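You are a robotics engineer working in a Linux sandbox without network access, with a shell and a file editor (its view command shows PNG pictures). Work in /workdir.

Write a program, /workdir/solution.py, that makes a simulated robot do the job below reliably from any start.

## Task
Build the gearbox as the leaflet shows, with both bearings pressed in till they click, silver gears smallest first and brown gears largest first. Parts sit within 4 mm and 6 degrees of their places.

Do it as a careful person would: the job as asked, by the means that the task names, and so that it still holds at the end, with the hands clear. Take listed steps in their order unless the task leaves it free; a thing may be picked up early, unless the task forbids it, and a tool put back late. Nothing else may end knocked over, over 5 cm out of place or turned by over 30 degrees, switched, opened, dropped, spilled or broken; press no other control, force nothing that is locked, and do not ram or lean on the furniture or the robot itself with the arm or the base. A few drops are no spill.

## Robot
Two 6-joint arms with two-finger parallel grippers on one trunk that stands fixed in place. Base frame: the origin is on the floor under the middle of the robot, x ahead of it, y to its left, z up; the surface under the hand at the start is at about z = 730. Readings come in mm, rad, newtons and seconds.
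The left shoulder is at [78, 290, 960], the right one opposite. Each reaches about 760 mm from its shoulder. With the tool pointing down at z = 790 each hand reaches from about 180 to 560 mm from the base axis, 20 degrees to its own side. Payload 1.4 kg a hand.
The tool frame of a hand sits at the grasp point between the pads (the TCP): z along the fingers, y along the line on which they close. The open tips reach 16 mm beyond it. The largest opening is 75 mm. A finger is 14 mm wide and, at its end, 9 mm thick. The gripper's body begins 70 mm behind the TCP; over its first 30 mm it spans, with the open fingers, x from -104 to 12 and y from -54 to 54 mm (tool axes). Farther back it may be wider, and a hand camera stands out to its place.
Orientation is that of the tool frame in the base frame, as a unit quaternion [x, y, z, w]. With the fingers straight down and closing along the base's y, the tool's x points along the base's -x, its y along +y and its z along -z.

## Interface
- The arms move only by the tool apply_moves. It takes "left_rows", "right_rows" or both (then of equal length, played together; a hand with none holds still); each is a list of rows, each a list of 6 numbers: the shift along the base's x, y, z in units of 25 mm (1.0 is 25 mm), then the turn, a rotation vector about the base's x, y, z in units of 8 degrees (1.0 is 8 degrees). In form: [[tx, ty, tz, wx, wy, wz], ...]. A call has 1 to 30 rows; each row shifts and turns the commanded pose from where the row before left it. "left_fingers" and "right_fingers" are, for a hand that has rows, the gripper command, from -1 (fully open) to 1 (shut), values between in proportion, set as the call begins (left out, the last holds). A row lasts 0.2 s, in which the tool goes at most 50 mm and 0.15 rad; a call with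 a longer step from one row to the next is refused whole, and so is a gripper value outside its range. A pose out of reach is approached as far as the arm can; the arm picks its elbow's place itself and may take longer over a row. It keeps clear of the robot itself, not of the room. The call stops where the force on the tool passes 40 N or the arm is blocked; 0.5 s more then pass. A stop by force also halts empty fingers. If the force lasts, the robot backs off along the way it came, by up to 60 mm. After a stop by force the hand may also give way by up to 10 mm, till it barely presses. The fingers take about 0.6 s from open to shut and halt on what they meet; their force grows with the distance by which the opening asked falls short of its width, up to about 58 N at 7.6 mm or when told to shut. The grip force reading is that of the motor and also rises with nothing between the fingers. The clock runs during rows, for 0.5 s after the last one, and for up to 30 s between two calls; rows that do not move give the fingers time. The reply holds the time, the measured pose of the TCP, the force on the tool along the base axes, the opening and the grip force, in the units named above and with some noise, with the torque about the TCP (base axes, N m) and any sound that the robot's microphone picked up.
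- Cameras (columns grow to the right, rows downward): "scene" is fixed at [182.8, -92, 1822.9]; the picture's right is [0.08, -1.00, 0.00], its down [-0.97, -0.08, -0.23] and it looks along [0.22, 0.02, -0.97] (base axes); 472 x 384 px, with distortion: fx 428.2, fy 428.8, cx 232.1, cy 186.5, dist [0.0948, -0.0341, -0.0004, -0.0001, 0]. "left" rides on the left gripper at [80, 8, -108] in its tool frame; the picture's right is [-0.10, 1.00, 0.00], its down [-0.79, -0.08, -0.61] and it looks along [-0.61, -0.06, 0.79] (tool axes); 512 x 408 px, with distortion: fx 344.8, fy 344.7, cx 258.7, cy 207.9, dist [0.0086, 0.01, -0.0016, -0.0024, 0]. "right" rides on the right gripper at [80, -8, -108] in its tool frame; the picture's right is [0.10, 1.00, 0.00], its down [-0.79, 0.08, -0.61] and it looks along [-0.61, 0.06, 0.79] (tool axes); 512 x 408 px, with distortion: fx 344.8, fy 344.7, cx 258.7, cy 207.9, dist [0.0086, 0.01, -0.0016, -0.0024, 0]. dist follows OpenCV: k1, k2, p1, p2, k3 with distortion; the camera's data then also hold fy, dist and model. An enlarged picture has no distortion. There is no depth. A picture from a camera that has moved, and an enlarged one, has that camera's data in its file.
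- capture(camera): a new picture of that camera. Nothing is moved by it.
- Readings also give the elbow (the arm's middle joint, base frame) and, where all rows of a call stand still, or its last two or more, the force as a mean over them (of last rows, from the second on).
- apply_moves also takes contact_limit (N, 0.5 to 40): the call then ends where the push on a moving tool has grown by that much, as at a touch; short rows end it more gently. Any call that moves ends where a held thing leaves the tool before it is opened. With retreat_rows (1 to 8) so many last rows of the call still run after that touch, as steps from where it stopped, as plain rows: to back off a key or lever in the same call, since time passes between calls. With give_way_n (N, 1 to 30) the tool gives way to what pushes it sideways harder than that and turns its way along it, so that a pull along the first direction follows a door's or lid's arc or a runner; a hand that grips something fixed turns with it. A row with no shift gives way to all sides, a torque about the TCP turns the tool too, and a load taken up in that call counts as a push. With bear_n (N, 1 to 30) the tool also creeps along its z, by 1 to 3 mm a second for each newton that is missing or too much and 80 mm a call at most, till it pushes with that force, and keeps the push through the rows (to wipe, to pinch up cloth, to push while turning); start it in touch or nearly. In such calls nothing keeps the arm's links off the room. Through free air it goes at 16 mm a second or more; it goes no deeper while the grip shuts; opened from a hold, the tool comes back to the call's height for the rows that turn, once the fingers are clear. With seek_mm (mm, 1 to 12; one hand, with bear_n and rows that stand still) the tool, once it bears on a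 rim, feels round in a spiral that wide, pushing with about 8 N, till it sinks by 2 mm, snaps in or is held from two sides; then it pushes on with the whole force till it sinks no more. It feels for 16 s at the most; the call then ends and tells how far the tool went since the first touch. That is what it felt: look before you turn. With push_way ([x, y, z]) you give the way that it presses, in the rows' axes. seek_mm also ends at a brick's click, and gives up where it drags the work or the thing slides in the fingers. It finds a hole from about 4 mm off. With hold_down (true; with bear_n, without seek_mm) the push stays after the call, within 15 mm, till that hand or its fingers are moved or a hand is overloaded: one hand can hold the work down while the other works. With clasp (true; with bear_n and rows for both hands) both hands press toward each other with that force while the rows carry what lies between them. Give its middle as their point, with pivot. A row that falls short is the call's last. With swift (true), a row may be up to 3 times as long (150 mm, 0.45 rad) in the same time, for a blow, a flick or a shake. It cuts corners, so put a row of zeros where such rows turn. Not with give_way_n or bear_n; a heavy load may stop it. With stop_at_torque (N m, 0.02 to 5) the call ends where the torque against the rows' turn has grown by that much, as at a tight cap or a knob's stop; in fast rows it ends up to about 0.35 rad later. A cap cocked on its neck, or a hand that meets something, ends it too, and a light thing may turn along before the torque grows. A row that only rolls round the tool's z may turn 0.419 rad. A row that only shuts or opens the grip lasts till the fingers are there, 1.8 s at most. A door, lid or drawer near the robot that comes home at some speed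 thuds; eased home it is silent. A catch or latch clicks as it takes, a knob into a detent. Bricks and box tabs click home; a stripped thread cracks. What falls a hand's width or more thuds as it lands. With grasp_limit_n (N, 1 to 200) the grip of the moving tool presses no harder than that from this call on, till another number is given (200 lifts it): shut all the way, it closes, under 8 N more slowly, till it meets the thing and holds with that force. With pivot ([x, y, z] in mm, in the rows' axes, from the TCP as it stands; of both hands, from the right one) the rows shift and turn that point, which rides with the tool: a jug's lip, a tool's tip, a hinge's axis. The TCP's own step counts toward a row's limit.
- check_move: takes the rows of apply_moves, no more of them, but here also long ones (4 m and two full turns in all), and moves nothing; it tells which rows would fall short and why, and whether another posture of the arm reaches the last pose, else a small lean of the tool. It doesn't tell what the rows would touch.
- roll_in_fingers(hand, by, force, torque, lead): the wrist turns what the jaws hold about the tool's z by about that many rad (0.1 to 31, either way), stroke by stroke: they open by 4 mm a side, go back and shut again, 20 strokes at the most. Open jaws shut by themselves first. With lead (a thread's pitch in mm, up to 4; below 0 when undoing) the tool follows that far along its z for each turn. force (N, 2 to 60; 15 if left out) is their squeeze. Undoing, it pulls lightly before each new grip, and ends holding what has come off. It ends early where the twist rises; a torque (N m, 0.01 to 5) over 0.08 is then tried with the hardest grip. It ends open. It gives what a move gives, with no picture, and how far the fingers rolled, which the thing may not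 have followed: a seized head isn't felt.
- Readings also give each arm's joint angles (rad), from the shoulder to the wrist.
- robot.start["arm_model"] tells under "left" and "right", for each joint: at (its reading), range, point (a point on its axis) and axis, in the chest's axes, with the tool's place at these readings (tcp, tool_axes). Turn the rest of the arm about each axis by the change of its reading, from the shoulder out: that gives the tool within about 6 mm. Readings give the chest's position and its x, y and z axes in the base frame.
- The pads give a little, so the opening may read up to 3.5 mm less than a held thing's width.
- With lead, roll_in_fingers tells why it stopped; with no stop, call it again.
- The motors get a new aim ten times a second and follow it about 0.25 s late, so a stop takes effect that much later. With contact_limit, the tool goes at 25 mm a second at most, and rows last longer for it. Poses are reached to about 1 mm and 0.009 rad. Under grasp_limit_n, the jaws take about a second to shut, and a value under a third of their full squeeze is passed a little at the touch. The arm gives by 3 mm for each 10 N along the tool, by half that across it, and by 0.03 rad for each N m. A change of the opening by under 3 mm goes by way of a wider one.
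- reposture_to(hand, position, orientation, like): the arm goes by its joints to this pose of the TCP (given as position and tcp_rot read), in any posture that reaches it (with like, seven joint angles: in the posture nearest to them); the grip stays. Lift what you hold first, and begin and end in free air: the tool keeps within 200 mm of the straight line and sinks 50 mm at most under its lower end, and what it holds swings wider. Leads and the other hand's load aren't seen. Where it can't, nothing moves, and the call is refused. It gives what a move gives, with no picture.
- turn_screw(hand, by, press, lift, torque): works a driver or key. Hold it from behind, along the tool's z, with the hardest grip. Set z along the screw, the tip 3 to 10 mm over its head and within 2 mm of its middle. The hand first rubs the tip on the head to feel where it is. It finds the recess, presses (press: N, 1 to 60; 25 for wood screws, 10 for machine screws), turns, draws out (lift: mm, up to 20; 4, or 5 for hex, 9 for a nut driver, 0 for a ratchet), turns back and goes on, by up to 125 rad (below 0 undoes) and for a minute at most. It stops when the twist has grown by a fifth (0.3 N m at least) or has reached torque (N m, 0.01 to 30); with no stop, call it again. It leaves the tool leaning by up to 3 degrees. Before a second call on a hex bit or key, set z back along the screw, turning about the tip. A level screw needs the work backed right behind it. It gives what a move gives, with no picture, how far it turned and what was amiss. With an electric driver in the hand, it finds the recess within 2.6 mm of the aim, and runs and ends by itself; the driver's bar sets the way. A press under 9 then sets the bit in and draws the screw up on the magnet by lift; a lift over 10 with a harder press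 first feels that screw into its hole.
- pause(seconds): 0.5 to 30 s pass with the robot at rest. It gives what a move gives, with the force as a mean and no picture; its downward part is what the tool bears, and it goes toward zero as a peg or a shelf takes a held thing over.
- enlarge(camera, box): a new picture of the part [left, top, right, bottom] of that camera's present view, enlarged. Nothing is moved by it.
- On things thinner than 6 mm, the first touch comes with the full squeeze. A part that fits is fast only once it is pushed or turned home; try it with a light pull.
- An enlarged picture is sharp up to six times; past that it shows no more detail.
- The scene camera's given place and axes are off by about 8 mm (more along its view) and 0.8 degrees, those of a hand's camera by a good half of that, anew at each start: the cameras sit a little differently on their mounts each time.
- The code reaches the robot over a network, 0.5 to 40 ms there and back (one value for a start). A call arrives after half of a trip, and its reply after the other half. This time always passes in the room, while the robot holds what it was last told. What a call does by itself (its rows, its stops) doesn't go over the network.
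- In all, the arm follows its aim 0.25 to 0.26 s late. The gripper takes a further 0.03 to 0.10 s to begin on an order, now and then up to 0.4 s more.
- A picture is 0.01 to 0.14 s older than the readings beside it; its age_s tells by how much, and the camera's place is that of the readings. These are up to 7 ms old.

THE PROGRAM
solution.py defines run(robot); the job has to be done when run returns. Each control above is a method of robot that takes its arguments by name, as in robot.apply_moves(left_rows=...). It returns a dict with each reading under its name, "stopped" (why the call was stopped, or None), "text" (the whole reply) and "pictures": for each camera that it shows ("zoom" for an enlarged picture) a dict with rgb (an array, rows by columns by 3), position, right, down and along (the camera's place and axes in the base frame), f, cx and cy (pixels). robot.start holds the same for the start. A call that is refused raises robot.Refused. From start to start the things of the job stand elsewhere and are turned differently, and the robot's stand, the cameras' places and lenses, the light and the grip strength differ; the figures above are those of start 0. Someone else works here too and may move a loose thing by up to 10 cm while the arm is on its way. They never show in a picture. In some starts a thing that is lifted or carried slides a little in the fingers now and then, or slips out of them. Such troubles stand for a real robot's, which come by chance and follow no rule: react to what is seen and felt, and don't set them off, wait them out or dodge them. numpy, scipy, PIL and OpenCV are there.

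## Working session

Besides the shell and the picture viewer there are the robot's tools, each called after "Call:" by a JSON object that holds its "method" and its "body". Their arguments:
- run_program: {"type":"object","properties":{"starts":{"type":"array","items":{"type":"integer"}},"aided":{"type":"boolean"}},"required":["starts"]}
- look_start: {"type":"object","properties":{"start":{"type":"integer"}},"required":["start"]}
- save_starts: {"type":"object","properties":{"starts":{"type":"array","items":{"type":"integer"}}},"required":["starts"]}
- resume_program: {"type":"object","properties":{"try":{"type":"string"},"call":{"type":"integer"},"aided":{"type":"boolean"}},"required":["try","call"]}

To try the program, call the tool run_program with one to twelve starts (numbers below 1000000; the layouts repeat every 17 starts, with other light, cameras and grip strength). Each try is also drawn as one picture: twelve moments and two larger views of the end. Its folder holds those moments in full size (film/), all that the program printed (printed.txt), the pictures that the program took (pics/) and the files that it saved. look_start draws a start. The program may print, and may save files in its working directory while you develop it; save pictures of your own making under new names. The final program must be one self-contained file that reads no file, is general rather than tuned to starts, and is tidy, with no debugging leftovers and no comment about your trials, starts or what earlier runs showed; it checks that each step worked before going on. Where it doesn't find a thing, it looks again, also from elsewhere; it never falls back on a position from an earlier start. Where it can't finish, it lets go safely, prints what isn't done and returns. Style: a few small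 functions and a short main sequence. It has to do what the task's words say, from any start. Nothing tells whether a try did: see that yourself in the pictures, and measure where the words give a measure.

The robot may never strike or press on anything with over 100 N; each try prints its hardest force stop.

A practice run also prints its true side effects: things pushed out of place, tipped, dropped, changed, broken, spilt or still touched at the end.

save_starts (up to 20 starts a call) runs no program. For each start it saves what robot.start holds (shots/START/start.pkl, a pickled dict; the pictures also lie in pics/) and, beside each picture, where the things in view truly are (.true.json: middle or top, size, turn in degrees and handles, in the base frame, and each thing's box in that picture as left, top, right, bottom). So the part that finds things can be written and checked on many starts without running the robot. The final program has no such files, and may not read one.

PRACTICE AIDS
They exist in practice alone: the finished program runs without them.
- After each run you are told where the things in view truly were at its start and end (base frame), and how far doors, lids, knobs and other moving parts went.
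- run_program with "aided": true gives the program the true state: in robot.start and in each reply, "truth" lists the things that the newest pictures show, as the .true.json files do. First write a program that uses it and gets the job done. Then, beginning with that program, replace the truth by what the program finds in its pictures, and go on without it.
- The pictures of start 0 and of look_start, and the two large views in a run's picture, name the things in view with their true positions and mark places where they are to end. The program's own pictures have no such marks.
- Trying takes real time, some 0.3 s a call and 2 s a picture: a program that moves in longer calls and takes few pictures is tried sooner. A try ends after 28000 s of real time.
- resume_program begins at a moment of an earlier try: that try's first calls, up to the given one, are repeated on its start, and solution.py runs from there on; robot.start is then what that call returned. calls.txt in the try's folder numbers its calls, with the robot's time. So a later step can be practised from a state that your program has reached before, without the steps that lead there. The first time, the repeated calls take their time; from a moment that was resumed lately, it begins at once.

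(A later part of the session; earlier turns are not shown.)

```bash
cd /workdir/src; cat a_head.py b_models.py
```

```text
"""Builds the gearbox: bearings, shafts, gears and bridge, in the leaflet's order.

Everything is found by fitting edge models to pictures of the hand cameras. The housing
serves as the gauge that tells how a hand truly stands. Lengths are in mm, angles in
degrees, poses are 4 x 4 matrices in the base frame.
"""
from functools import cached_property

import cv2
import numpy as np
from numpy.linalg import inv, norm
from scipy.spatial.transform import Rotation

TABLE = 730.0
SAFE = TABLE + 112          # whatever travels stays above this
HOPELESS = 500.0            # in planning, a cost of a few points is a liking; this much is a bar
UP = np.array([0.0, 0, 1])
RANDOM = np.random.default_rng(0)


class Setback(Exception):
    """A step did not work; it is tried again from a fresh look."""


class GiveUp(Exception):
    """The job can't be finished."""


class Lost(Setback):
    def __init__(self, part):
        super().__init__(f"the {part.name} is not where it should be")


# ---------------------------------------------------------------- poses

def pose(position=(0, 0, 0), rotation=(0, 0, 0)):
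    """Pose(s) from position(s) and rotation vector(s)."""
    position, rotation = np.broadcast_arrays(np.asarray(position, float), np.radians(rotation))
    result = np.tile(np.eye(4), position.shape[:-1] + (1, 1))
    matrices = Rotation.from_rotvec(rotation.reshape(-1, 3)).as_matrix()
    result[..., :3, :3] = matrices.reshape(result[..., :3, :3].shape)
    result[..., :3, 3] = position
    return result


def turn(axis, angle):
    return pose(rotation=np.multiply.outer(angle, np.eye(3)["xyz".index(axis)]))


DOWN = turn("y", 180)       # the tool with its fingers straight down


def rotation_of(poses):
    matrices = poses[..., :3, :3]
    return Rotation.from_matrix(matrices.reshape(-1, 3, 3)).as_rotvec(degrees=True).reshape(matrices.shape[:-1])


def angle_between(poses, other):
    return norm(rotation_of(poses @ inv(other)), axis=-1)


def carry(poses, points):
    """The points, given in the frame of the pose(s), in the outer frame."""
    moved = np.atleast_2d(points) @ np.swapaxes(poses[..., :3, :3], -1, -2) + poses[..., None, :3, 3]
    return moved if np.ndim(points) > 1 else moved[..., 0, :]


def nudged(poses, about, shift, rotation):
    """The pose(s) turned about a point and shifted, in the outer frame."""
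    return pose(about + shift, rotation) @ pose(-about) @ poses


def heading(vector):
    return np.degrees(np.arctan2(vector[..., 1], vector[..., 0]))


def tilt_of(placed):
    return np.degrees(np.arccos(np.clip(placed[..., 2, 2], -1, 1)))


def dot(vectors, others):
    return (vectors * others).sum(-1)


def unit(vectors):
    return vectors / (norm(vectors, axis=-1, keepdims=True) + 1e-12)


# ---------------------------------------------------------------- shapes
# An edge is a row of a point and the edge's direction there. A thing's edges come in groups,
# and a picture has to show them all for the thing to count as seen. A third group is mere texture.

def circle(radius, z, count, x=0.0, y=0.0):
    angle = np.arange(count) * 2 * np.pi / count
    cos, sin = np.cos(angle), np.sin(angle)
    return np.c_[x + radius * cos, y + radius * sin, 0 * cos + z, -sin, cos, 0 * cos]


def line(start, end, count):
    start, span = np.array(start, float), np.subtract(end, start)
    return np.c_[start + np.outer((np.arange(count) + 0.5) / count, span), np.tile(unit(span), (count, 1))]


def front(edges):
    return edges[edges[:, 0] > 0.2 * abs(edges[:, 1])]


def carry_edges(poses, edges):
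    points = carry(poses, edges[:, :3])
    return np.concatenate([points, carry(poses, edges[:, :3] + edges[:, 3:]) - points], -1).reshape(-1, 6)


class Thing:
    """Something that can be seen. Its frame has the origin under its middle and z up."""
    round = True            # it may stand at any turn about its z
    colour = None           # "brown", "silver" or "red", judged at self.patches
    good = 0.55             # the least score that counts as seen
    shade = 0.0             # how much less will do where it stands steeply, with its face in the shade
    shown = 0.75            # the share of it that a picture should hold
    curved = 1.0            # how much straight edges count against a spot being its middle
    grip_height, leeway = 4.5, 2.5  # where the fingertips come to lie on it, and how exactly
    spare = 4.3             # how much higher they may lie where there is no room beside it
    depth = 0.0             # how far they reach on past that place
    doubt = 2.5             # the tilt that a picture can't be sure of
    lowered, caught = 2.0, 5.0      # heights over its seat: down to which the hand must be free; under which it may let go
    period = 720.0          # after this turn about its z it looks the same
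    steepest = 0.4          # the least cosine between its z and the line to the eye at which to search for it

    def __init__(self, name, radius, height, seat=(0, 0, 0)):
        self.name, self.radius, self.height, self.seat = name, radius, height, pose(seat)
        self.middle = np.array([0, 0, height / 2])
        self.size, self.width = radius, 2 * radius
        self.guides = np.zeros((1, 3))
        self.pose, self.score, self.last_place = None, 0.0, None
        self.placed = self.fitted = False       # let go at its seat; seen to sit there
        self.in_the_way = False                 # it has to be moved before its turn comes
        self.steps, self.tried = 0, []          # steps spent on it; tool poses at which it could not be taken
        self.detour = 14.0      # the cost of setting it down to take it anew

    @property
    def place(self):
        return carry(self.pose, self.middle)

    @property
    def strayed(self):
        """Whether it has once got away, so that it may lean or stand in any way."""
        return self.last_place is not None

    @property
    def doubtful(self):
        return self.pose is None or not self.fitted and self.score < self.good + 0.2

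    @cached_property
    def hull(self):
        return np.vstack(self.body())

    def lumps(self):
        return [carry(self.pose, lump) for lump in self.body()]

    def marks(self):
        """The points of it at which something else might be seen by mistake."""
        return carry(self.pose, np.vstack([self.patches, self.middle]))

    def clearance(self, poses):
        """How far its lowest point is above the table, at each pose."""
        return (poses[..., 2, :3] @ self.hull.T).min(-1) + poses[..., 2, 3] - TABLE

    def forget(self):
        if self.pose is not None:
            self.last_place, self.pose, self.placed = self.place, None, False

    def turned_like(self, placed, other):
        """The pose, turned about its own z to match the other pose as far as the shape allows."""
        angle = heading((inv(placed) @ other)[:3, 0])
        return placed @ turn("z", angle if self.round else 180 * round(angle / 180))

    def holds(self, height=None, skew=0):
        """For each turn and each way of holding it, the tool's pose with the fingertips at that height."""
        slants, offsets = np.array(self.ways(), float).T
        tips = np.c_[np.clip(slants / 5, -4, 3) * (not self.depth), 0 * slants, 0 * slants + 16 - self.depth]
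        places = np.c_[offsets, 0 * slants, 0 * slants + (height or self.grip_height)]
        turns = turn("z", np.arange(0, 360, 10) if self.round else np.array([90, 270]))
        return turns[:, None] @ pose(places) @ turn("x", skew) @ turn("y", -slants) @ DOWN @ pose(-tips)

    def ways(self):
        """The slant between its z and the fingers, and how far past its middle the fingertips lie."""
        steep = [(slant, -6) for slant in (-42, -54, -66, -78, -90)]
        return steep + [(slant, 0) for slant in range(-30, 41, 5)] + [(slant, 2.5) for slant in (44.5, 48, 51)]

    def measure(self, holds):
        """The slant and the offset of these holds."""
        slants = np.degrees(np.arctan2(-holds[..., 2, 0], -holds[..., 2, 2]))
        return slants, norm(carry(holds, (0, 0, 16 - self.depth))[..., :2], axis=-1)

    def rise(self, placed):
        """How far the fingertips must rise from their hold to be clear of it."""
        top = carry(placed, self.hull)[:, 2].max()
        return top - carry(placed, (0, 0, self.grip_height))[2] + 8

    def hold_cost(self, holds):
        """How ill it would go into its seat from these holds."""
        slants, offsets = self.measure(holds)
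        return (slants / 14) ** 2 + (offsets / self.size * 6) ** 2

    def steadied(self, seen, like):
        """The seen pose with the other pose's z, if the two differ by less than a picture can tell."""
        axis = np.degrees(np.cross(seen[:3, 2], like[:3, 2]))
        close = seen[:3, 2] @ like[:3, 2] > np.cos(np.radians(self.doubt))
        return nudged(seen, carry(seen, (0, 0, self.height)), 0, axis) if close else seen

    def lays(self, slant):
        """The ways to set it down on the origin from a hold of this slant. If aslant, it falls flat by itself."""
        tilt = min(-slant - 15, 60) if slant < -35 else 0
        return [pose((0, 0, self.radius * np.sin(np.radians(tilt))), (0, tilt, 0))]

    def visible(self, group, cosine):
        """Which edges of a group show, for each cosine between its z and the line to the eye."""
        on_side = self.round & (self.outline[group][:, 2] < 0.8 * self.height)
        return (cosine[:, None] > self.steepest - 0.35) & ~(on_side & (cosine[:, None] > 0.62))

    def facing(self, poses, eye):
        """The same poses, with x as nearly toward the eye as the shape allows."""
        return poses @ turn("z", self.period * np.round(heading(carry(inv(poses), eye)) / self.period))

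    def rests(self, grain):
        """Batches of random ways in which it may be turned on spots whose edges run along these headings."""
        count = len(grain)
        tilts = [RANDOM.uniform(0, 35, count) * (RANDOM.random(count) < 0.5)]
        tilts += [RANDOM.uniform(35, 115, count).clip(0, 90) for _ in range(3 * self.strayed)]
        return [turn("z", RANDOM.uniform(0, 360, count)) @ turn("x", tilt) @ turn("z", 7 * grain) for tilt in tilts]

    def resting(self, poses, floor):
        """How likely it is that it rests at these poses, on something of this height."""
        odd = 0 if self.strayed else self.odd_tilt(poses)
        return 1 / (1 + ((self.clearance(poses) - floor - 3) / 28) ** 4 + (odd / 45) ** 4)

    def odd_tilt(self, poses):
        return tilt_of(poses)

    def body(self):
        """Convex lumps of points that enclose it."""
        return [np.vstack([circle(self.radius, z, 16)[:, :3] for z in (0, self.height)])]


class Bearing(Thing):
    colour, good, shade, doubt, period = "red", 0.65, 0.1, 6.5, 0.1

    def __init__(self, name, radius, height, seat):
        super().__init__(name, radius, height, seat)
        side = [line((0, y, 0.5), (0, y, 0.8 * height), 10) for y in (radius, -radius)] + [front(circle(radius, 0.5, 60))]
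        rings = [circle(share * radius, height, 40) for share in (0.98, 0.577, 0.845, 0.436)]
        self.outline = [np.vstack(rings[:2] + side), np.vstack(rings[2:])]
        self.patches = circle(0.71 * radius, height, 24)[:, :3]
        self.grip_height, self.leeway, self.spare = 0.48 * height, 0.17 * height, 0.2 * height
        self.entry, self.lowered, self.caught = 35 - seat[2], 27.5 - seat[2], 29.5 - seat[2]


class Gear(Thing):
    shade = 0.14

    def __init__(self, name, teeth, seat):
        pitch = 0.8 * teeth
        super().__init__(name, pitch - 0.6, 13.0, seat)
        self.colour = "brown" if "brown" in name else "silver"
        bore = 11.0 if self.colour == "brown" else 8.85
        root, tip, face = pitch - 2.3, pitch + 0.75, 11.5
        tooth = np.vstack([line((root, 1.75 * side, face), (tip, 0.66 * side, face), 4)[1:3] for side in (1, -1)]
                          + [circle(tip, face, 1), circle(root, face, 2 * teeth)[1:2]])
        ridge = np.vstack([line((tip, y, 2), (tip, y, 11), 4) for y in (0.66, -0.66)] + [circle(tip, 2, 1)])
        self.period = 360 / teeth
        turns = turn("z", np.arange(teeth) * self.period)
        self.outline = [np.vstack([carry_edges(turns, tooth), front(carry_edges(turns, ridge))]),
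                        np.vstack([circle(bore + 2.85, 12.7, 36), circle(bore + 0.7, 12.9, 36), circle(bore, 11.2, 40)])]
        self.patches = circle((bore + 1 + root) / 2, 12, 24)[:, :3]
        self.entry, self.lowered, self.caught = 97 - seat[2], max(64 - seat[2], 2), 70 - seat[2]


class Shaft(Thing):
    good, curved, steepest, period = 0.43, 0.0, -1, 0.1
    grip_height, leeway, spare, depth, doubt = 47.0, 3.0, 2.0, 4.5, 0.0
    entry, caught = 24.0, 10.0

    def __init__(self, name, journal, spline, seat):
        super().__init__(name, spline, 78.0, seat)
        self.colour = "brown" if "brown" in name else "shiny"
        collar = spline + 3.1
        self.profile = np.array([(0, journal - 1.2), (1.2, journal), (20.7, journal), (20.71, collar), (23.4, collar),
                                 (23.41, spline), (61, spline), (63.4, spline - 1.85), (63.41, 5.6), (74.5, 5.6), (78, 2.95)])
        self.size = 22.0
        self.patches = line((0, 0, 25), (0, 0, 70), 24)[:, :3]
        rings = [circle(radius, z, int(3 * radius))
                 for z, radius in [(0.4, journal - 0.5), *np.delete(self.profile, (0, 1, 6), 0)]]
        flanks = [line((0, side * radius, low), (0, side * radius, high), count) for side in (1, -1)
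                  for radius, low, high, count in ((journal, 2, 20, 10), (spline, 24, 61, 20), (5.6, 64, 74, 8))]
        ribs = carry_edges(turn("z", np.linspace(-50, 50, 17)), line((spline, 0, 27), (spline, 0, 58), 5))
        self.outline = [np.vstack(rings), np.vstack(flanks), ribs]
        eyes = carry(turn("y", np.arange(0, 181, 5)), (0, 0, 250)) + self.middle
        self.sights = [np.array([self.unhidden(edges[:, :3], eye) for eye in eyes]) for edges in self.outline]

    def unhidden(self, points, eye):
        ray = points[:, None] + unit(eye - points)[:, None] * np.r_[0.5, 1:12, 12:60:2][:, None]
        return ~(norm(ray[..., :2], axis=-1) < np.interp(ray[..., 2], *self.profile.T, 0, 0) - 0.4).any(1)

    def visible(self, group, cosine):
        shown = self.sights[group][np.round(np.degrees(np.arccos(cosine)) / 5).astype(int)]
        return shown * (abs(cosine) < 0.97)[:, None]

    def rests(self, grain):
        spreads = (6, 30, 30) if self.strayed else (6,)
        return [turn("z", grain)] + [turn("z", grain) @ turn("y", RANDOM.normal(90, s, len(grain))) for s in spreads]

    def ways(self):
        return [(slant, 0) for slant in np.r_[-120:-70:10, -55, -51, 5:61:5, 70:130:10]] + [(65, -2)]

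    def hold_cost(self, holds):
        slants = self.measure(holds)[0]
        return np.where(abs(slants - 4) < 64, np.minimum(((slants - 20) / 8) ** 2, abs(slants) / 12 + 1), 80)

    def lays(self, slant):
        return [np.eye(4), pose((-39, 0, self.radius + 4.7)) @ turn("y", 94)]

    def odd_tilt(self, poses):
        return np.minimum(3 * tilt_of(poses), 1.6 * abs(tilt_of(poses) - 90))

    def body(self):
        return [np.vstack([circle(radius, z, 12)[:, :3] for z, radius in self.profile[index:index + 2]])
                for index in (1, 3, 5)] + [np.vstack([circle(5.6, z, 12)[:, :3] for z in (63, 78)])]


class Bridge(Thing):
    round, colour, shown, curved = False, "silver", 0.6, 0.0
    grip_height, entry = 4.0, 19.0
    HOLES = ((-78, 4.6), (-21.6, 6.3), (21.6, 6.3), (78, 4.6))

    def __init__(self, name, seat):
        super().__init__(name, 9.0, 12.0, seat)
        self.size, self.guides = 55.0, np.array([(0, -60, 0), (0, 60, 0)])
        rings = [circle(radius, z, count, y=y) for y, bore in self.HOLES
                 for radius, z, count in ((13.95, 12, 32), (bore + 1.6, 12, 20), (bore, 10.1, 20))]
        sides = [line((x, start, 10.8), (x, end, 10.8), 10)
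                 for x in (-8.6, 8.6) for start, end in ((-66, -34), (-9, 9), (34, 66))]
        edges = np.vstack(rings + sides)
        self.outline = [edges[edges[:, 1] < 0], edges[edges[:, 1] > 0]]
        self.patches = np.array([(0, y, 11) for y in (-60, -50, -40, -4, 4, 40, 50, 60)], float)

    def ways(self):
        return [(slant, offset) for slant in range(-30, 46, 5) for offset in (0, 50, -50)]

    def rests(self, grain):
        leans = [RANDOM.normal(0, (15, 25, 0), (len(grain), 3)) for _ in range(3 * self.strayed)]
        return [turn("z", grain + 90) @ pose(rotation=lean) for lean in [(0, 0, 0)] + leans]

    def body(self):
        bar = np.array([(x, y, z) for x in (-9, 9) for y in (-78, 78) for z in (1, 11)], float)
        return [bar] + [np.vstack([circle(14, z, 12, y=y)[:, :3] for z in (0, 12)]) for y, _ in self.HOLES]


class Housing(Thing):
    round, good, shown = False, 0.5, 0.3
    BOSSES = [(side * x, y) for x, y in ((56.4, 0), (34.6, 84), (41.8, -84.1)) for side in (1, -1)]
    WALLS = ((58.16, 98.2, 0.672), (52.27, 91.62, 0.617))
    POCKETS = ((21.6, 18), (-21.6, 24))

    def __init__(self):
        super().__init__("housing", 75.0, 40.0)
        parts = []
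        for side in (1, -1):
            parts += [line((74.3 * side, -112, 8), (74.3 * side, 112, 8), 30),
                      line((-72, 114.2 * side, 8), (72, 114.2 * side, 8), 20),
                      circle(7.3, 8, 14, 63, 103.2 * side), circle(7.3, 8, 14, -63, 103.2 * side),
                      circle(6.9, 77, 20, y=78 * side), circle(2.5, 85.5, 10, y=78 * side)]
        for x, y in self.BOSSES:
            parts += [circle(7.2, 29.3, 14, x, y), circle(3.3, 29.3, 10, x, y)]
        for wall in (self.wall(*shape) for shape in self.WALLS):
            parts.append(wall[norm(wall[:, None, :2] - self.BOSSES, axis=2).min(1) > 10])
        self.edges = np.vstack(parts + [circle(radius, 29.1, 40, y=y) for y, radius in self.POCKETS])
        self.fitted, self.score = True, 0.5

    def marks(self):
        return carry(self.pose, [(0, y, z) for y in (-78, 78) for z in (40, 55, 70)])

    def fence(self, x, y, margin):
        """The height of the other things on the table. They stand outside the parts' area, the tall ones far off."""
        x, y = x - self.place[0], abs(y - self.place[1])
        beside, corner = np.maximum(x - 315, y - 410), np.minimum(x - 170, y - 405)
        return TABLE + np.maximum(2.5 * (beside + margin), 20 * (corner + margin)).clip(0)

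    def seen_from(self, eye):
        """Leaves out the edges that the wall hides from this point of its frame, and adds the flanks of the posts."""
        points = self.edges[:, :3]
        shares = (np.arange(13, 30, 4)[:, None] - points[:, 2]) / (eye[2] - points[:, 2])
        x, y, _ = np.moveaxis(points + shares[..., None] * (eye - points), -1, 0)
        hidden = (points[:, 2] < 20) & (abs(x / (58 - 0.0665 * y)) ** 3 + abs(y / 98) ** 3 < 1).any(0)
        flanks = []
        for foot in np.array([(0, -78, 0), (0, 78, 0)]):
            across = np.cross(unit(eye - foot - 60 * UP), UP)
            flanks += [line(foot + radius * unit(across) + low * UP, foot + radius * unit(across) + high * UP,
                            int(0.6 * (high - low) * norm(across) ** 4))
                       for radius, low, high in ((7, 30, 76), (-7, 30, 76), (4, 77, 84), (-4, 77, 84))]
        self.outline = [np.vstack([self.edges[~hidden]] + flanks)]

    @staticmethod
    def wall(width, length, power):
        angle = np.linspace(0, 2 * np.pi, 2001)
        y = length * np.sign(np.sin(angle)) * abs(np.sin(angle)) ** power
        x = (width - 0.0665 * y) * np.sign(np.cos(angle)) * abs(np.cos(angle)) ** power
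        way = np.r_[0, np.cumsum(np.hypot(np.diff(x), np.diff(y)))]
        even = np.linspace(0, way[-1], 481)
        points = np.c_[np.interp(even, way, x), np.interp(even, way, y), 0 * even + 29.1]
        return np.c_[points[1::3], unit(points[2::3] - points[:-1:3])]

    def rests(self, grain):
        return [pose(rotation=RANDOM.normal(0, (3, 3, 6), (len(grain), 3)))]

    def body(self):
        def prism(ring, top):
            return np.vstack([np.c_[ring[:, :2], 0 * ring[:, 0] + z] for z in (0, top)])
        plate = np.array([(75, 115), (-75, 115), (-75, -115), (75, -115)])
        wall = np.stack([self.wall(*shape)[::5] for shape in self.WALLS], 1)
        posts = ([(x, y, 7.2, 30) for x, y in self.BOSSES] + [(x, y, 7.3, 15) for x in (-63, 63) for y in (-103, 103)]
                 + [(0, y, radius, 29.5) for y, radius in self.POCKETS] + [(0, -78, 7, 87), (0, 78, 7, 87)])
        return ([prism(plate, 8)] + [prism(np.vstack(piece), 30) for piece in zip(wall, np.roll(wall, 1, 0))]
                + [prism(circle(radius, 0, 12, x, y), top) for x, y, radius, top in posts])


class Fingers(Thing):
    """The outline of both fingers as their camera sees it, in the tool frame."""
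    round, good, steepest = False, 0.7, -1
    CORNERS = np.array([(-34.9, 0, -24.6), (-7.3, 0.2, 16), (5.3, 0.1, 16.1), (6.2, 2.7, 16.2),
                        (6.3, 7.6, -11.9), (7.5, 18.8, -41)])

    def __init__(self, opening):
        super().__init__("fingers", 40.0, 0.0)
        corners = self.CORNERS + (0, opening / 2, 0)
        one = np.vstack([line(corners[i], corners[i + 1], count) for i, count in enumerate((20, 10, 6, 24, 20))])
        self.outline = [one, one * (1, -1, 1, 1, -1, 1)]


def leaflet_parts():
    """The parts in the order in which they go in, each with its place in the housing."""
    small, large = 21.6, -21.6
    return [Bearing("small bearing", 14, 8, (0, small, 26)), Bearing("large bearing", 20, 12, (0, large, 22)),
            Shaft("silver shaft", 5.7, 8.2, (0, small, 13)), Shaft("brown shaft", 8.1, 10.1, (0, large, 13)),
            Gear("large brown gear", 34, (0, large, 37)), Gear("small silver gear", 20, (0, small, 37)),
            Gear("medium brown gear", 30, (0, large, 50)), Gear("medium silver gear", 24, (0, small, 50)),
            Gear("small brown gear", 25, (0, large, 63)), Gear("large silver gear", 29, (0, small, 63)),
            Bridge("bridge", (0, 0, 77))]
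```

```bash
cd /workdir/src; cat c_vision.py d_arm.py
```

```text
# ---------------------------------------------------------------- seeing

def sample(image, u, v):
    return cv2.remap(image, u.astype(np.float32), v.astype(np.float32), cv2.INTER_LINEAR)


class View:
    """One enlarged picture, with the pose of its camera."""

    def __init__(self, picture, camera):
        self.rgb, self.f, self.camera = np.ascontiguousarray(picture["rgb"]), picture["f"], camera
        self.lens = np.array([[self.f, 0, picture["cx"], 0], [0, self.f, picture["cy"], 0], [0, 0, 1, 0]])
        image = cv2.GaussianBlur(np.sqrt(self.rgb.astype(np.float32) / 255 + 0.02), (0, 0), 1.0)
        self.slope = gx, gy = cv2.Sobel(image, -1, 1, 0, scale=1 / 8), cv2.Sobel(image, -1, 0, 1, scale=1 / 8)
        power = (gx * gx + gy * gy).mean(2) + 1e-12
        soft = sum(cv2.GaussianBlur(slope, (0, 0), 3) ** 2 for slope in self.slope).mean(2)
        crisp = np.maximum(power - soft, 0)
        self.faint = float(np.clip(2 * np.sqrt(np.quantile(power, 0.4)), 0.003, 0.006))
        self.field = np.dstack([(gx * gx - gy * gy).mean(2), (2 * gx * gy).mean(2), power])
        self.field *= (crisp / (crisp + self.faint ** 2) / power)[..., None]
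        self.hide([])

    @property
    def eye(self):
        return self.camera[:3, 3]

    def hide(self, lumps):
        """Leaves out what these convex lumps cover."""
        self.shown = np.ones(self.rgb.shape[:2], np.float32)
        for lump in lumps:
            hull = cv2.convexHull(self.pixels(lump).clip(-9999, 9999).astype(np.int32))
            cv2.fillConvexPoly(self.shown, hull, 0)
        self.shown = cv2.erode(self.shown, np.ones((7, 7)), borderValue=0)
        field = self.field * self.shown[..., None]
        self.levels = [np.dstack([cv2.GaussianBlur(field[..., :2], (0, 0), blur), self.shown])
                       for blur in (3.0, 1.5, 0.3)]

    def pixels(self, points):
        image = carry(self.lens @ inv(self.camera), points)
        return image[..., :2] / np.maximum(image[..., 2:], 1)

    def on_plane(self, pixels, z):
        rays = np.c_[(pixels - self.lens[:2, 2]) / self.f, np.ones(len(pixels))] @ self.camera[:3, :3].T
        return self.eye + rays * ((z - self.eye[2]) / np.minimum(rays[:, 2], -0.05))[:, None]

    def trace(self, edges, poses):
        """Pixel places and pixel directions of the edges, for each pose."""
        matrix = (self.lens @ inv(self.camera) @ poses).astype(np.float32)
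        edges = edges.astype(np.float32)
        point, way = matrix[..., :3] @ edges[:, :3].T + matrix[..., 3:], matrix[..., :3] @ edges[:, 3:].T
        u, v = (point[:, axis] / np.maximum(point[:, 2], 1) for axis in (0, 1))
        return u, v, way[:, 0] - u * way[:, 2], way[:, 1] - v * way[:, 2]

    def cosines(self, thing, poses):
        return (unit(self.eye - carry(poses, thing.middle)) * poses[:, :3, 2]).sum(1).clip(-1, 1)

    def rate(self, thing, poses, level=2, most=400):
        """For each pose, how well the picture shows the thing's edges there, from 0 to 1."""
        poses = thing.facing(poses, self.eye)
        cosines, shares = self.cosines(thing, poses), []
        for group, edges in enumerate(thing.outline):
            chosen = RANDOM.permutation(len(edges))[:most // len(thing.outline)]
            visible = thing.visible(group, cosines)[:, chosen]
            u, v, du, dv = self.trace(edges[chosen], poses)
            field = sample(self.levels[level], u, v) * visible[..., None]
            match = (field[..., 0] * (dv * dv - du * du) - field[..., 1] * 2 * du * dv) / (du * du + dv * dv + 1e-9)
            shares.append(match.sum(1) / np.maximum(field[..., 2].sum(1), thing.shown * visible.sum(1) + 1e-3))
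        shares[2:] = [share + 0.3 * cosines ** 6 for share in shares[2:]]       # little texture shows end on
        return np.prod(np.maximum(shares, 0.01), 0) ** (1 / len(shares)) if level else np.mean(shares, 0)

    def offsets(self, pixels, normals, reach):
        """How far along its normal the nearest clear edge lies from each pixel, and how sure that is."""
        steps = np.arange(-reach - 1, reach + 1.1, 0.5)
        u, v = (pixels[:, axis, None] + steps * normals[:, axis, None] for axis in (0, 1))
        gx, gy = (sample(slope, u, v) for slope in self.slope)
        nx, ny = normals[:, 0, None, None], normals[:, 1, None, None]
        across, along = norm(gx * nx + gy * ny, axis=2) / 1.73, norm(gy * nx - gx * ny, axis=2) / 1.73
        inner = across[:, 1:-1]
        peak = (inner > across[:, :-2]) & (inner >= across[:, 2:]) & (inner > 2 * along[:, 1:-1])
        merit = peak * inner / (inner + 0.01) * np.exp(-(steps[1:-1] / reach) ** 2)
        row, best = np.arange(len(pixels)), merit.argmax(1) + 1
        before, top, after = across[row, best - 1], across[row, best], across[row, best + 1]
        offset = steps[best] + 0.25 * (before - after) / np.minimum(before - 2 * top + after, -1e-9)
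        weight = (merit.max(1) > 0) * top ** 2 / (top ** 2 + self.faint ** 2) * sample(self.shown, u, v).min(1)
        return np.where(weight > 0, offset, 0), weight

    def snap(self, thing, placed, reaches=(3, 2, 2), stiffness=10.0):
        """Draws the thing's edges onto those of the picture; stiffness holds its turn back."""
        for reach in reaches:
            placed = thing.facing(placed, self.eye)
            cosine = self.cosines(thing, placed[None])
            edges = np.vstack([edges[thing.visible(group, cosine)[0]] for group, edges in enumerate(thing.outline[:2])])
            if len(edges) < 10:
                break
            u, v, du, dv = (values[0] for values in self.trace(edges, placed[None]))
            normals = unit(np.c_[-dv, du])
            offset, weight = self.offsets(np.c_[u, v], normals, reach)
            local = carry(inv(self.camera) @ placed, edges[:, :3])
            pull = np.c_[normals, -(normals * local[:, :2]).sum(1) / local[:, 2]] * self.f / local[:, 2:]
            pull, about = pull @ self.camera[:3, :3].T, carry(placed, thing.middle)
            slope = np.c_[pull, np.cross(carry(placed, edges[:, :3]) - about, pull)]
            step = np.zeros(6)
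            for _ in range(4):
                trust = weight / (1 + ((offset - slope @ step) / (0.3 * reach)) ** 2)
                step = np.linalg.solve(slope.T @ (slope * trust[:, None]) + np.diag([0.01] * 3 + [stiffness] * 3),
                                       slope.T @ (trust * offset))
            placed = nudged(placed, about, step[:3], np.degrees(step[3:]))
        return placed

    def scatter(self, thing, poses, pixels):
        """The poses, each jolted so that the thing's edges move by about so many pixels."""
        about = carry(poses, thing.middle)
        ray = about - self.eye
        step = pixels * norm(ray[0]) / self.f
        noise = RANDOM.normal(size=(len(poses), 7)) * step * RANDOM.random((len(poses), 1))
        return nudged(poses, about, noise[:, :3] + ray * noise[:, 6:] / thing.size * 0.7,
                      np.degrees(noise[:, 3:6] / thing.size) * (1.6, 1.6, 1))

    def climb(self, thing, poses, rounds, likely):
        """Lets each guess climb to a better score, and thins them out from round to round."""
        for level, pixels, brood, keep in rounds:
            family = self.scatter(thing, np.repeat(poses, brood, 0), pixels)
            family[::brood] = poses
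            scores = self.rate(thing, family, level, 120 + 60 * level) * likely(family)
            scores = scores.reshape(-1, brood)
            poses = family[np.arange(len(poses)) * brood + scores.argmax(1)][np.argsort(-scores.max(1))[:keep]]
        return poses

    def fit(self, thing, poses, likely):
        """The best pose near these guesses, with its score first."""
        poses = poses[np.argsort(-self.rate(thing, poses, 0, 100))[:30]]
        poses = self.climb(thing, poses, ((0, 4, 20, 20), (1, 3, 25, 12), (1, 2, 40, 8), (1, 1.5, 40, 4)), likely)
        poses = np.array([self.snap(thing, guess, (4, 3, 2, 2)) for guess in poses])
        scores = self.rate(thing, poses)
        return scores.max(), poses[scores.argmax()]

    def follow(self, thing, placed, slack):
        """The score and pose of the thing, which should be within about slack mm of the given pose."""
        def likely(poses):
            """Seen from the side, a flatter outline would fit any streaks, so its tilt has to stay."""
            sideways = 1 - abs(self.cosines(thing, placed[None]))
            return 1 / (1 + (sideways * tilt_of(inv(placed) @ poses) / 12) ** 2)

        count = int(min(300 + 20 * slack ** 2, 5000))
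        spread = RANDOM.normal(size=(count, 6)) * RANDOM.random((count, 1)) ** 0.5
        poses = nudged(placed, carry(placed, thing.middle), 0.7 * slack * spread[:, :3],
                       min(slack * 15 / thing.size, 4) * spread[:, 3:])
        guesses = [self.fit(thing, poses, likely)[1], placed]
        guesses += [self.snap(thing, guess, (16, 12, 8, 5, 3, 2, 2)[2 * (slack < 8):]) for guess in guesses]
        scores = self.rate(thing, np.array(guesses), most=2000)
        best = np.argmax(scores * likely(np.array(guesses)))
        return scores[best], guesses[best]

    def colour_share(self, thing, poses):
        """For each pose, the share of the thing's face that has the thing's colour."""
        if thing.colour is None:
            return np.ones(len(poses))
        u, v = np.moveaxis(self.pixels(carry(poses, thing.patches)), -1, 0)
        red, green, blue = np.moveaxis(sample(self.rgb, u, v).astype(np.float32) + 1, -1, 0)
        yellowish = green - blue > 0.25 * (red - blue)
        brown = (blue < 0.45 * red) & (green < 0.7 * red) & yellowish
        is_red = (green < 0.62 * red) & ~yellowish
        shown = sample(self.shown, u, v)
        right = {"brown": brown, "red": is_red, "silver": blue > 0.6 * red, "shiny": ~brown & ~is_red}[thing.colour]
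        return (right * shown).sum(1) / (shown.sum(1) + 0.5)

    def believes(self, thing, score, placed):
        """Whether the thing is there. Seen from the side, its face mirrors too much to tell its colour."""
        cosine, steep = self.cosines(thing, placed[None])[0], thing.strayed and tilt_of(placed) > 40
        mirrors = cosine < thing.steepest + 0.1 or steep and thing.colour == "silver" or thing.steepest < 0 and score > 0.6
        coloured = mirrors or self.colour_share(thing, placed[None])[0] > 0.5
        return coloured and cosine > thing.steepest - 0.2 and score + thing.shade * steep > thing.good

    def in_line(self, point, thing):
        """Whether the point lies on the thing, as the picture has it."""
        return norm(np.cross(thing.marks() - self.eye, unit(point - self.eye)), axis=1).min() < 12

    def spots(self, thing, count):
        """Random spots where edges are dense, and the heading along which the edges run there."""
        field = cv2.GaussianBlur(self.field, (0, 0), 9)
        busy = (field[..., 2] - thing.curved * norm(field[..., :2], axis=2)) * self.shown
        weight = np.maximum(busy - 0.12, 0).ravel() ** 2 + 1e-9
        v, u = np.divmod(RANDOM.choice(busy.size, count, p=weight / weight.sum()), busy.shape[1])
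        grain = np.arctan2(field[v, u, 1], field[v, u, 0]) / 2
        pixels, along = np.c_[u, v] + RANDOM.random((count, 2)), np.c_[-np.sin(grain), np.cos(grain)]
        return pixels, heading(self.on_plane(pixels + along, TABLE) - self.on_plane(pixels, TABLE))

    def candidates(self, thing, allowed, floor, count=8000):
        """Fits of the thing at rest so high over the table, each with its score."""
        def likely(poses):
            return thing.resting(poses, floor) * (self.cosines(thing, poses) > thing.steepest)

        pixels, grain = self.spots(thing, count)
        for rests in thing.rests(grain + RANDOM.normal(0, 4, count) + RANDOM.choice((0, 180), count)):
            middle = carry(rests, thing.middle)
            heights = middle[:, 2] - thing.clearance(rests) + floor + RANDOM.normal(3, 5 + floor / 10, count)
            poses = pose(self.on_plane(pixels, heights) - middle) @ rests
            able = (self.colour_share(thing, poses) > 0.3) & (likely(poses) > 0)
            poses = poses[able & allowed(carry(poses, thing.middle), floor)]
            if not len(poses):
                continue
            poses = poses[np.argsort(-self.rate(thing, poses, 0, 60))]
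            poses = poses[apart(thing, poses, 5)[:100]]
            poses = self.climb(thing, poses, ((0, 5, 20, 50), (0, 4, 25, 30), (1, 3, 30, 20), (1, 3, 30, 12)), likely)
            for guess in poses[apart(thing, poses, 20)[:2]]:
                score, placed = self.fit(thing, self.scatter(thing, np.repeat(guess[None], 100, 0), 3), likely)
                if likely(placed[None])[0] > 0.3 and self.believes(thing, score + 0.1, placed):
                    yield score, placed

    def search(self, thing, allowed=lambda points, floor: True, floors=(0,)):
        """Likely poses of the thing, the best first, each with its score."""
        found = [find for floor in floors for find in self.candidates(thing, allowed, floor)]
        found.sort(key=lambda find: -find[0])
        return [found[index] for index in apart(thing, np.reshape([placed for _, placed in found], (-1, 4, 4)), 12)]


def apart(thing, poses, step):
    """The index of the first of the poses in each square of this size."""
    squares = np.floor(carry(poses, thing.middle)[:, :2] / step) @ (1, 1e4)
    return np.sort(np.unique(squares, return_index=True)[1])


# ---------------------------------------------------------------- an arm

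DETAIL = 4.5                # pixels to the mm, at the most
SLAB = (170, 893)           # x and z of the front edge of the trunk, on which the arms stand
BULK = np.array([(x, y, z, 0) for x in (-104, 12) for y in (-54, 54) for z in (-70, -100)]      # the hand, as balls
                + [(0, 54, -30, 0), (0, -54, -30, 0), (80, 0, -108, 0), (80, 0, -135, 0)]
                + [(-44, 0, -110, 55), (-44, 0, -167, 50)], float)
FINGER = ((16, -7, 8), (4, -28, 8), (-12, -44, 15), (-60, -80, 28))     # z, the x of its back, its thickness
TIPS = np.array([[0.0, 0, 12]])
MIDDLE = np.array([400, 0, TABLE])                      # of the work
DOUBTS = np.repeat([8, 3, 2, 1.5, 1], [3, 3, 1, 6, 3])  # how large each of the error_terms may be


def camera_pose(picture):
    result = pose(picture["position"])
    result[:3, :3] = Rotation.from_matrix(np.c_[picture["right"], picture["down"], picture["along"]]).as_matrix()
    return result


def hand_lumps(opening):
    """The fingers' sections, the gripper's body and its camera, as lumps of eight corners in the tool frame."""
    cuts = np.array([[(x, opening / 2 + y, z) for x in (back, 7) for y in (0, thick)] for z, back, thick in FINGER])
    body = [(x, y, z) for x in (-108, 16) for y in (-58, 58) for z in (-66, -130)]
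    camera = [(x, y, z) for face in (((64, -102), (64, -142)), ((89, -102), (105, -122))) for y in (-26, 26) for x, z in face]
    fingers = [np.vstack(ends) * (1, side, 1) for ends in zip(cuts, cuts[1:]) for side in (1, -1)]
    return fingers + [np.array(body, float), np.array(camera, float)]


class Arm:
    """One arm with its camera. Its readings are corrected by what the pictures have shown."""

    def __init__(self, robot, name):
        self.robot, self.name, self.reply = robot, name, robot.start
        self.side = 1 if name == "left" else -1
        self.base = np.array([60.0, 300.0 * self.side, 960.0])
        picture = robot.start["pictures"][name]
        self.f, self.centre = picture["f"], np.array([picture["cx"], picture["cy"]])
        self.read_camera = camera_pose(picture)
        self.mount = self.read_mount = inv(self.read_tool()) @ self.read_camera
        self.errors, self.doubts, self.rest_error = np.zeros(len(DOUBTS)), np.diag(DOUBTS ** 2), np.zeros(6)
        self.gauged, self.bumps = False, 0
        self.clicks = 0                         # bearings heard to snap in, less those heard to pop out
        self.held, self.grip = None, None       # the part in the fingers, and its pose in the tool frame
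        self.spoilt = False                     # whether this hold has had its chance

    def read_tool(self):
        rotation = Rotation.from_quat(self.reply[self.name + "_tcp_rot"]).as_rotvec(degrees=True)
        return pose(self.reply[self.name + "_position"], rotation)

    @property
    def opening(self):
        return self.reply[self.name + "_width"]

    @property
    def bears(self):
        """Whether the tool presses down harder than friction would explain."""
        return self.reply[self.name + "_force"][2] > 14

    @property
    def tool(self):
        return self.corrected(self.read_camera @ inv(self.mount))

    def corrected(self, tool, way=1):
        """Where the tool truly is at this reading or, the other way, what is read where it truly is."""
        return nudged(tool, tool[:3, 3], *np.split(way * (self.error_terms(tool) @ self.errors + self.rest_error), 2))

    def skeleton(self, tools):
        """The wrist's place, and the directions outward, to the left and along the link that carries it."""
        wrist = carry(tools, (-44, 0, -166.7))
        out = unit((wrist - self.base) * (1, 1, 0))
        left = np.cross(UP, out)
        return wrist, out, left, unit(np.cross(left, np.cross(tools[..., :3, 2], left)))

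    def bends(self, tools):
        """The span from the shoulder to that link, and the angles of the shoulder and the elbow in rad."""
        wrist, out, _, link = self.skeleton(tools)
        arm = wrist - 73.7 * link - self.base
        far, high = dot(arm, out) - 20, arm[..., 2]
        span = np.hypot(far, high)
        bend = np.arccos(np.clip((span ** 2 - 264 ** 2 - 252.2 ** 2) / (2 * 264 * 252.2), -1, 1))
        return span, np.arctan2(far, high) - np.arctan2(252.2 * np.sin(bend), 264 + 252.2 * np.cos(bend)), bend

    def error_terms(self, tool):
        """How the tool is shifted and turned by errors in the arm's stand, its joints' zeros and its camera's mount."""
        wrist, out, left, link = self.skeleton(tool)
        tcp, own, shoulder, lean = tool[:3, 3], tool[:3, :3].T, self.base + 20 * out, self.bends(tool)[1]
        elbow = shoulder + 264 * (np.sin(lean) * out + np.cos(lean) * UP)
        axes = [(MIDDLE, UP), (self.base, UP), (shoulder, left), (elbow, left),
                (wrist - 73.7 * link, left), (wrist, np.cross(left, link)), (wrist, own[2])] + [(tcp, axis) for axis in own]
        turns = [np.r_[np.radians(np.cross(axis, tcp - point)), axis] for point, axis in axes]
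        return np.vstack([np.c_[np.vstack([np.eye(3), own]), np.zeros((6, 3))]] + turns).T

    def learn(self, true_tool):
        """A step of a Kalman filter for the errors. What they don't explain holds till the arm travels on."""
        read = self.read_camera @ inv(self.mount)
        terms, error = self.error_terms(read), np.r_[(true_tool - read)[:3, 3], rotation_of(true_tool @ inv(read))]
        gain = self.doubts @ terms.T @ inv(terms @ self.doubts @ terms.T + np.diag([4] * 3 + [0.3] * 3))
        self.errors = self.errors + gain @ (error - terms @ self.errors)
        self.doubts = self.doubts - gain @ terms @ self.doubts
        self.rest_error = error - terms @ self.errors

    def strain(self, tools):
        """How near the joints are to their ends, and the hand to the trunk: 0 is easy, above 1 is out of reach."""
        tools = nudged(tools, MIDDLE, -self.errors[:3], -self.errors[6] * UP)
        (_, out, left, link), (span, shoulder, bend) = self.skeleton(tools), self.bends(tools)
        x, z, ahead = tools[..., :3, 0], tools[..., :3, 2], np.cross(left, link)
        nod = np.pi - np.arctan2(dot(z, out), -z[..., 2]) - shoulder - bend - 0.24
        roll = np.arctan2(dot(np.cross(ahead, x), z), dot(ahead, x))
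        beyond = carry(tools, BULK[:, :3])[..., ::2] - SLAB
        gap = (norm(np.maximum(beyond, 0), axis=-1) + np.minimum(beyond.max(-1), 0) - BULK[:, 3]).min(-1)
        return np.max([(span - 470) / 44, (200 - span) / 60, (abs(nod) - 1.3) / 0.2, (abs(roll) - 1.5) / 0.48,
                       (shoulder - 1.6) / 0.4, (-0.5 - shoulder) / 0.5, (abs(dot(z, left)) - 0.5) / 0.45,
                       (38 - gap) / 30, 0 * span], axis=0)

    def send(self, rows, **options):
        rows = (np.array(rows, float) / ((25,) * 3 + (8,) * 3)).tolist()
        self.note(self.robot.apply_moves(**{self.name + "_rows": rows}, **options))
        part = self.held
        if part and self.opening < 0.4 * part.width:
            self.open(part.width + 14)
            raise Lost(part)
        return self.reply["stopped"]

    def note(self, reply):
        self.reply = reply
        self.read_camera = self.read_tool() @ self.read_mount
        heard = reply["text"].partition("heard:")[2].partition("\n")[0]
        self.clicks += heard.count("snap") - heard.count("pop")

    def rest(self, seconds):
        self.note(self.robot.pause(seconds=seconds))

    def polar(self, tool):
        spoke = tool[:3, 3] - self.base
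        wrist = Rotation.from_matrix((turn("z", -heading(spoke)) @ tool @ DOWN)[:3, :3]).as_euler("YXZ", degrees=True)
        return np.r_[heading(spoke), norm(spoke[:2]), spoke[2], wrist]

    def from_polar(self, values):
        angle, far, high, pitch, side, roll = np.transpose(values)
        spoke = pose(self.base) @ turn("z", angle) @ pose(np.stack([far, 0 * far, high], -1))
        return spoke @ turn("y", pitch) @ turn("x", side) @ turn("z", roll) @ DOWN

    def arc(self, target, dip, count):
        """Poses on an arc round the arm's base to the target. It swings while it is drawn in, and rises early.
        Half way, it is drawn in farther by the dip."""
        start, end = (self.polar(self.corrected(tool, -1)) for tool in (self.tool, target))
        outward, upward = np.sign(end - start)[1:3]
        bow = 0.9 * np.array([outward, -outward, upward] + [-outward] * 3) * (end - start) - (0, 4 * dip, 0, 0, 0, 0)
        share = (1 - np.cos(np.linspace(0, np.pi, count + 1)))[:, None] / 2
        return self.from_polar(start + share * (end - start) + share * (1 - share) * bow)

    def move(self, target, pace=1.0, dip=0):
        for count in range(1, 200):
            path = self.arc(target, dip, count)
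            rows = np.c_[np.diff(path[:, :3, 3], axis=0), rotation_of(path[1:] @ inv(path[:-1]))]
            if norm(rows[:, :3], axis=1).max() < 42 * pace and norm(rows[:, 3:], axis=1).max() < 8.3:
                break
        for first in range(0, count, 30):
            if self.send(rows[first:first + 30]):
                self.bumps += 1
                raise (Setback if self.bumps < 4 else GiveUp)(f"the {self.name} arm was stopped on its way")

    def travel(self, target, pace=1.0):
        """A move through free air, after which the arm has come to rest. Tells whether it got there."""
        stretched = max(self.strain(target), self.strain(self.tool)) > 0.6
        self.rest_error = np.zeros(6)
        for leeway in (12, 25):
            dip = min((0, 20, 40), key=lambda dip: max(self.strain(self.arc(target, dip, 20)).max(), 0.6) + dip / 500)
            self.move(target, pace * (0.5 if stretched else 1), dip)
            self.rest(2.0 if stretched else 0.5)
            if norm((target - self.tool)[:3, 3]) < leeway:
                return True
        return False

    def nudge(self, goal, limit=14, exact=False):
        """A slow move, which ends at a touch. An exact one always arrives from the same side,
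        so that the friction in the joints always holds the tool back alike."""
        loop = np.r_[4 * self.skeleton(goal)[2] + 8 * UP, 0, 0, 0] * exact
        step = np.r_[(goal - self.tool)[:3, 3], rotation_of(goal @ inv(self.tool))] + loop
        count = int(min(max(norm(step[:3]) / 4.5, norm(step[3:]) / 3) + 1, 26))
        self.send([step / count] * count + [0 * loop, 0 * loop, -loop / 2, -loop / 2] * exact, contact_limit=limit)
        if self.strain(self.tool) > 0.6:
            self.rest(1.5)

    def touch_down(self, level):
        """Sinks in small steps till the tool, which should come to a stand near this level, sinks no more."""
        heights = [np.inf] * 4
        while len(heights) < 20 and heights[-1] > level - 12:
            self.send([(0, 0, -1.5, 0, 0, 0)] * 2, contact_limit=7)
            heights.append(self.tool[2, 3])
            steps = 4 if heights[-1] > level + 8 else 2
            if heights[-1 - steps] - heights[-1] < 1.2 * steps or self.bears and steps == 2:
                return

    def bear_down(self, force, **options):
        self.send(np.zeros((10, 6)), bear_n=force, push_way=[0, 0, -1], **options)

    def open(self, opening):
        if self.held:
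            self.held.pose, self.held = self.tool @ self.grip, None
        self.send(np.zeros((3, 6)), **{self.name + "_fingers": max(1 - opening / 37.5, -1)})

    def shut(self, part):
        """Grips the part, which the pads centre and square."""
        grip = inv(self.tool) @ part.pose
        pinch = carry(grip, (0, 0, part.grip_height))
        square = np.degrees(np.cross(grip[:3, 2], unit(grip[:3, 2] * (1, 0, 1))))
        self.held, self.grip, self.spoilt = part, nudged(grip, pinch, pinch * (0, -1, 0), square), False
        self.send(np.zeros((5, 6)), **{self.name + "_fingers": 1})
        if not -4 < self.opening - part.width < 0.4:
            self.open(part.width + 14)
            raise Setback(f"the fingers did not shut on the {part.name} alone")

    def held_lumps(self, tool):
        return [carry(tool @ self.grip, lump) for lump in self.held.body()] if self.held else []

    def lumps(self):
        *fingers, body, _ = hand_lumps(self.opening)
        return [carry(self.tool, lump) for lump in fingers + [body[::2]]] + self.held_lumps(self.tool)

    def park(self):
        home = self.from_polar(np.array([45.0 * self.side, 200, 40, 0, 0, 0]))
        if norm((home - self.tool)[:3, 3]) > 40:
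            self.move(home)

    def view_poses(self, point, distance, swing, pitch):
        """Tool poses from which the camera has the point in the free half of its picture, and how ill each suits."""
        aside, lean, extra = np.reshape(np.meshgrid(range(-60, 61, 20), range(0, 50, 5), range(0, 200, 10)), (3, -1))
        tools = turn("z", heading(point - self.base) + swing + aside) @ turn("y", -lean) @ DOWN
        sight = unit(np.array([0, -0.3, 1])) @ self.mount[:3, :3].T
        tools[:, :3, 3] = point - dot(tools[:, :3, :3], (np.outer(distance + extra, sight) + self.mount[:3, 3])[:, None])
        back = carry(tools, self.mount[:3, 3]) - point
        past_trunk = point[0] + back[:, 0] * np.clip((SLAB[1] - point[2]) / back[:, 2], 0, 1) - SLAB[0]
        cost = abs(lean - pitch) + abs(aside) + extra / 3 + (30 - past_trunk).clip(0)
        return tools, cost + 1000 * (self.strain(tools) - 0.5).clip(0) + 1e4 * (tools[:, 2, 3] < SAFE + 16)

    def sees(self, part, placed, grazing=0.17):
        """Whether the part, at this pose, is in the camera's picture and not seen too much from the side."""
        local = inv(self.tool @ self.mount) @ placed
        sight = unit(carry(local, part.middle))
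        inside = all(abs(sight[:2]) < (0.65 * sight[2], 0.52 * sight[2]))
        return inside and -sight @ local[:3, 2] > part.steepest - grazing

    def look(self, points=None, width=100):
        """A picture of at least that width, enlarged round the points or else round the upper middle."""
        middle = np.array([256.0, 0])
        if points is not None:
            local = carry(inv(self.tool @ self.mount), points)
            pixels = local[:, :2] / np.maximum(local[:, 2:], 20) * self.f + self.centre
            middle = (pixels.min(0) + pixels.max(0)) / 2
            width = min(max(*np.ptp(pixels, axis=0) * (1, 1.25), width, 512 * self.f / DETAIL / local[:, 2].mean()), 510)
        size = np.array([width, width / 1.25])
        corner = np.clip(middle - size / 2, 0, (512, 408) - size)
        picture = self.robot.enlarge(camera=self.name, box=np.r_[corner, corner + size].round().tolist())
        picture = picture["pictures"]["zoom"]
        self.read_camera = camera_pose(picture)
        view = View(picture, self.tool @ self.mount)
        view.hide(self.lumps())
        return view

    def gauge_fingers(self):
        """Finds where the fingers truly are for the camera. Tells whether they were seen."""
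        fingers = Fingers(self.opening)
        view = self.look(carry(self.tool, np.vstack(fingers.outline)[:, :3]))
        view.hide([])
        guesses = self.tool @ pose(RANDOM.normal(0, 4.5, (3000, 3)))
        guesses = guesses[np.argsort(-view.rate(fingers, guesses, 0))[:6]]
        fits = np.array([view.snap(fingers, guess, (8, 5, 3, 2, 2), 1e12) for guess in guesses])
        scores = view.rate(fingers, fits)
        if scores.max() > fingers.good:
            self.mount, self.gauged = inv(fits[scores.argmax()]) @ view.camera, True
        return self.gauged
```

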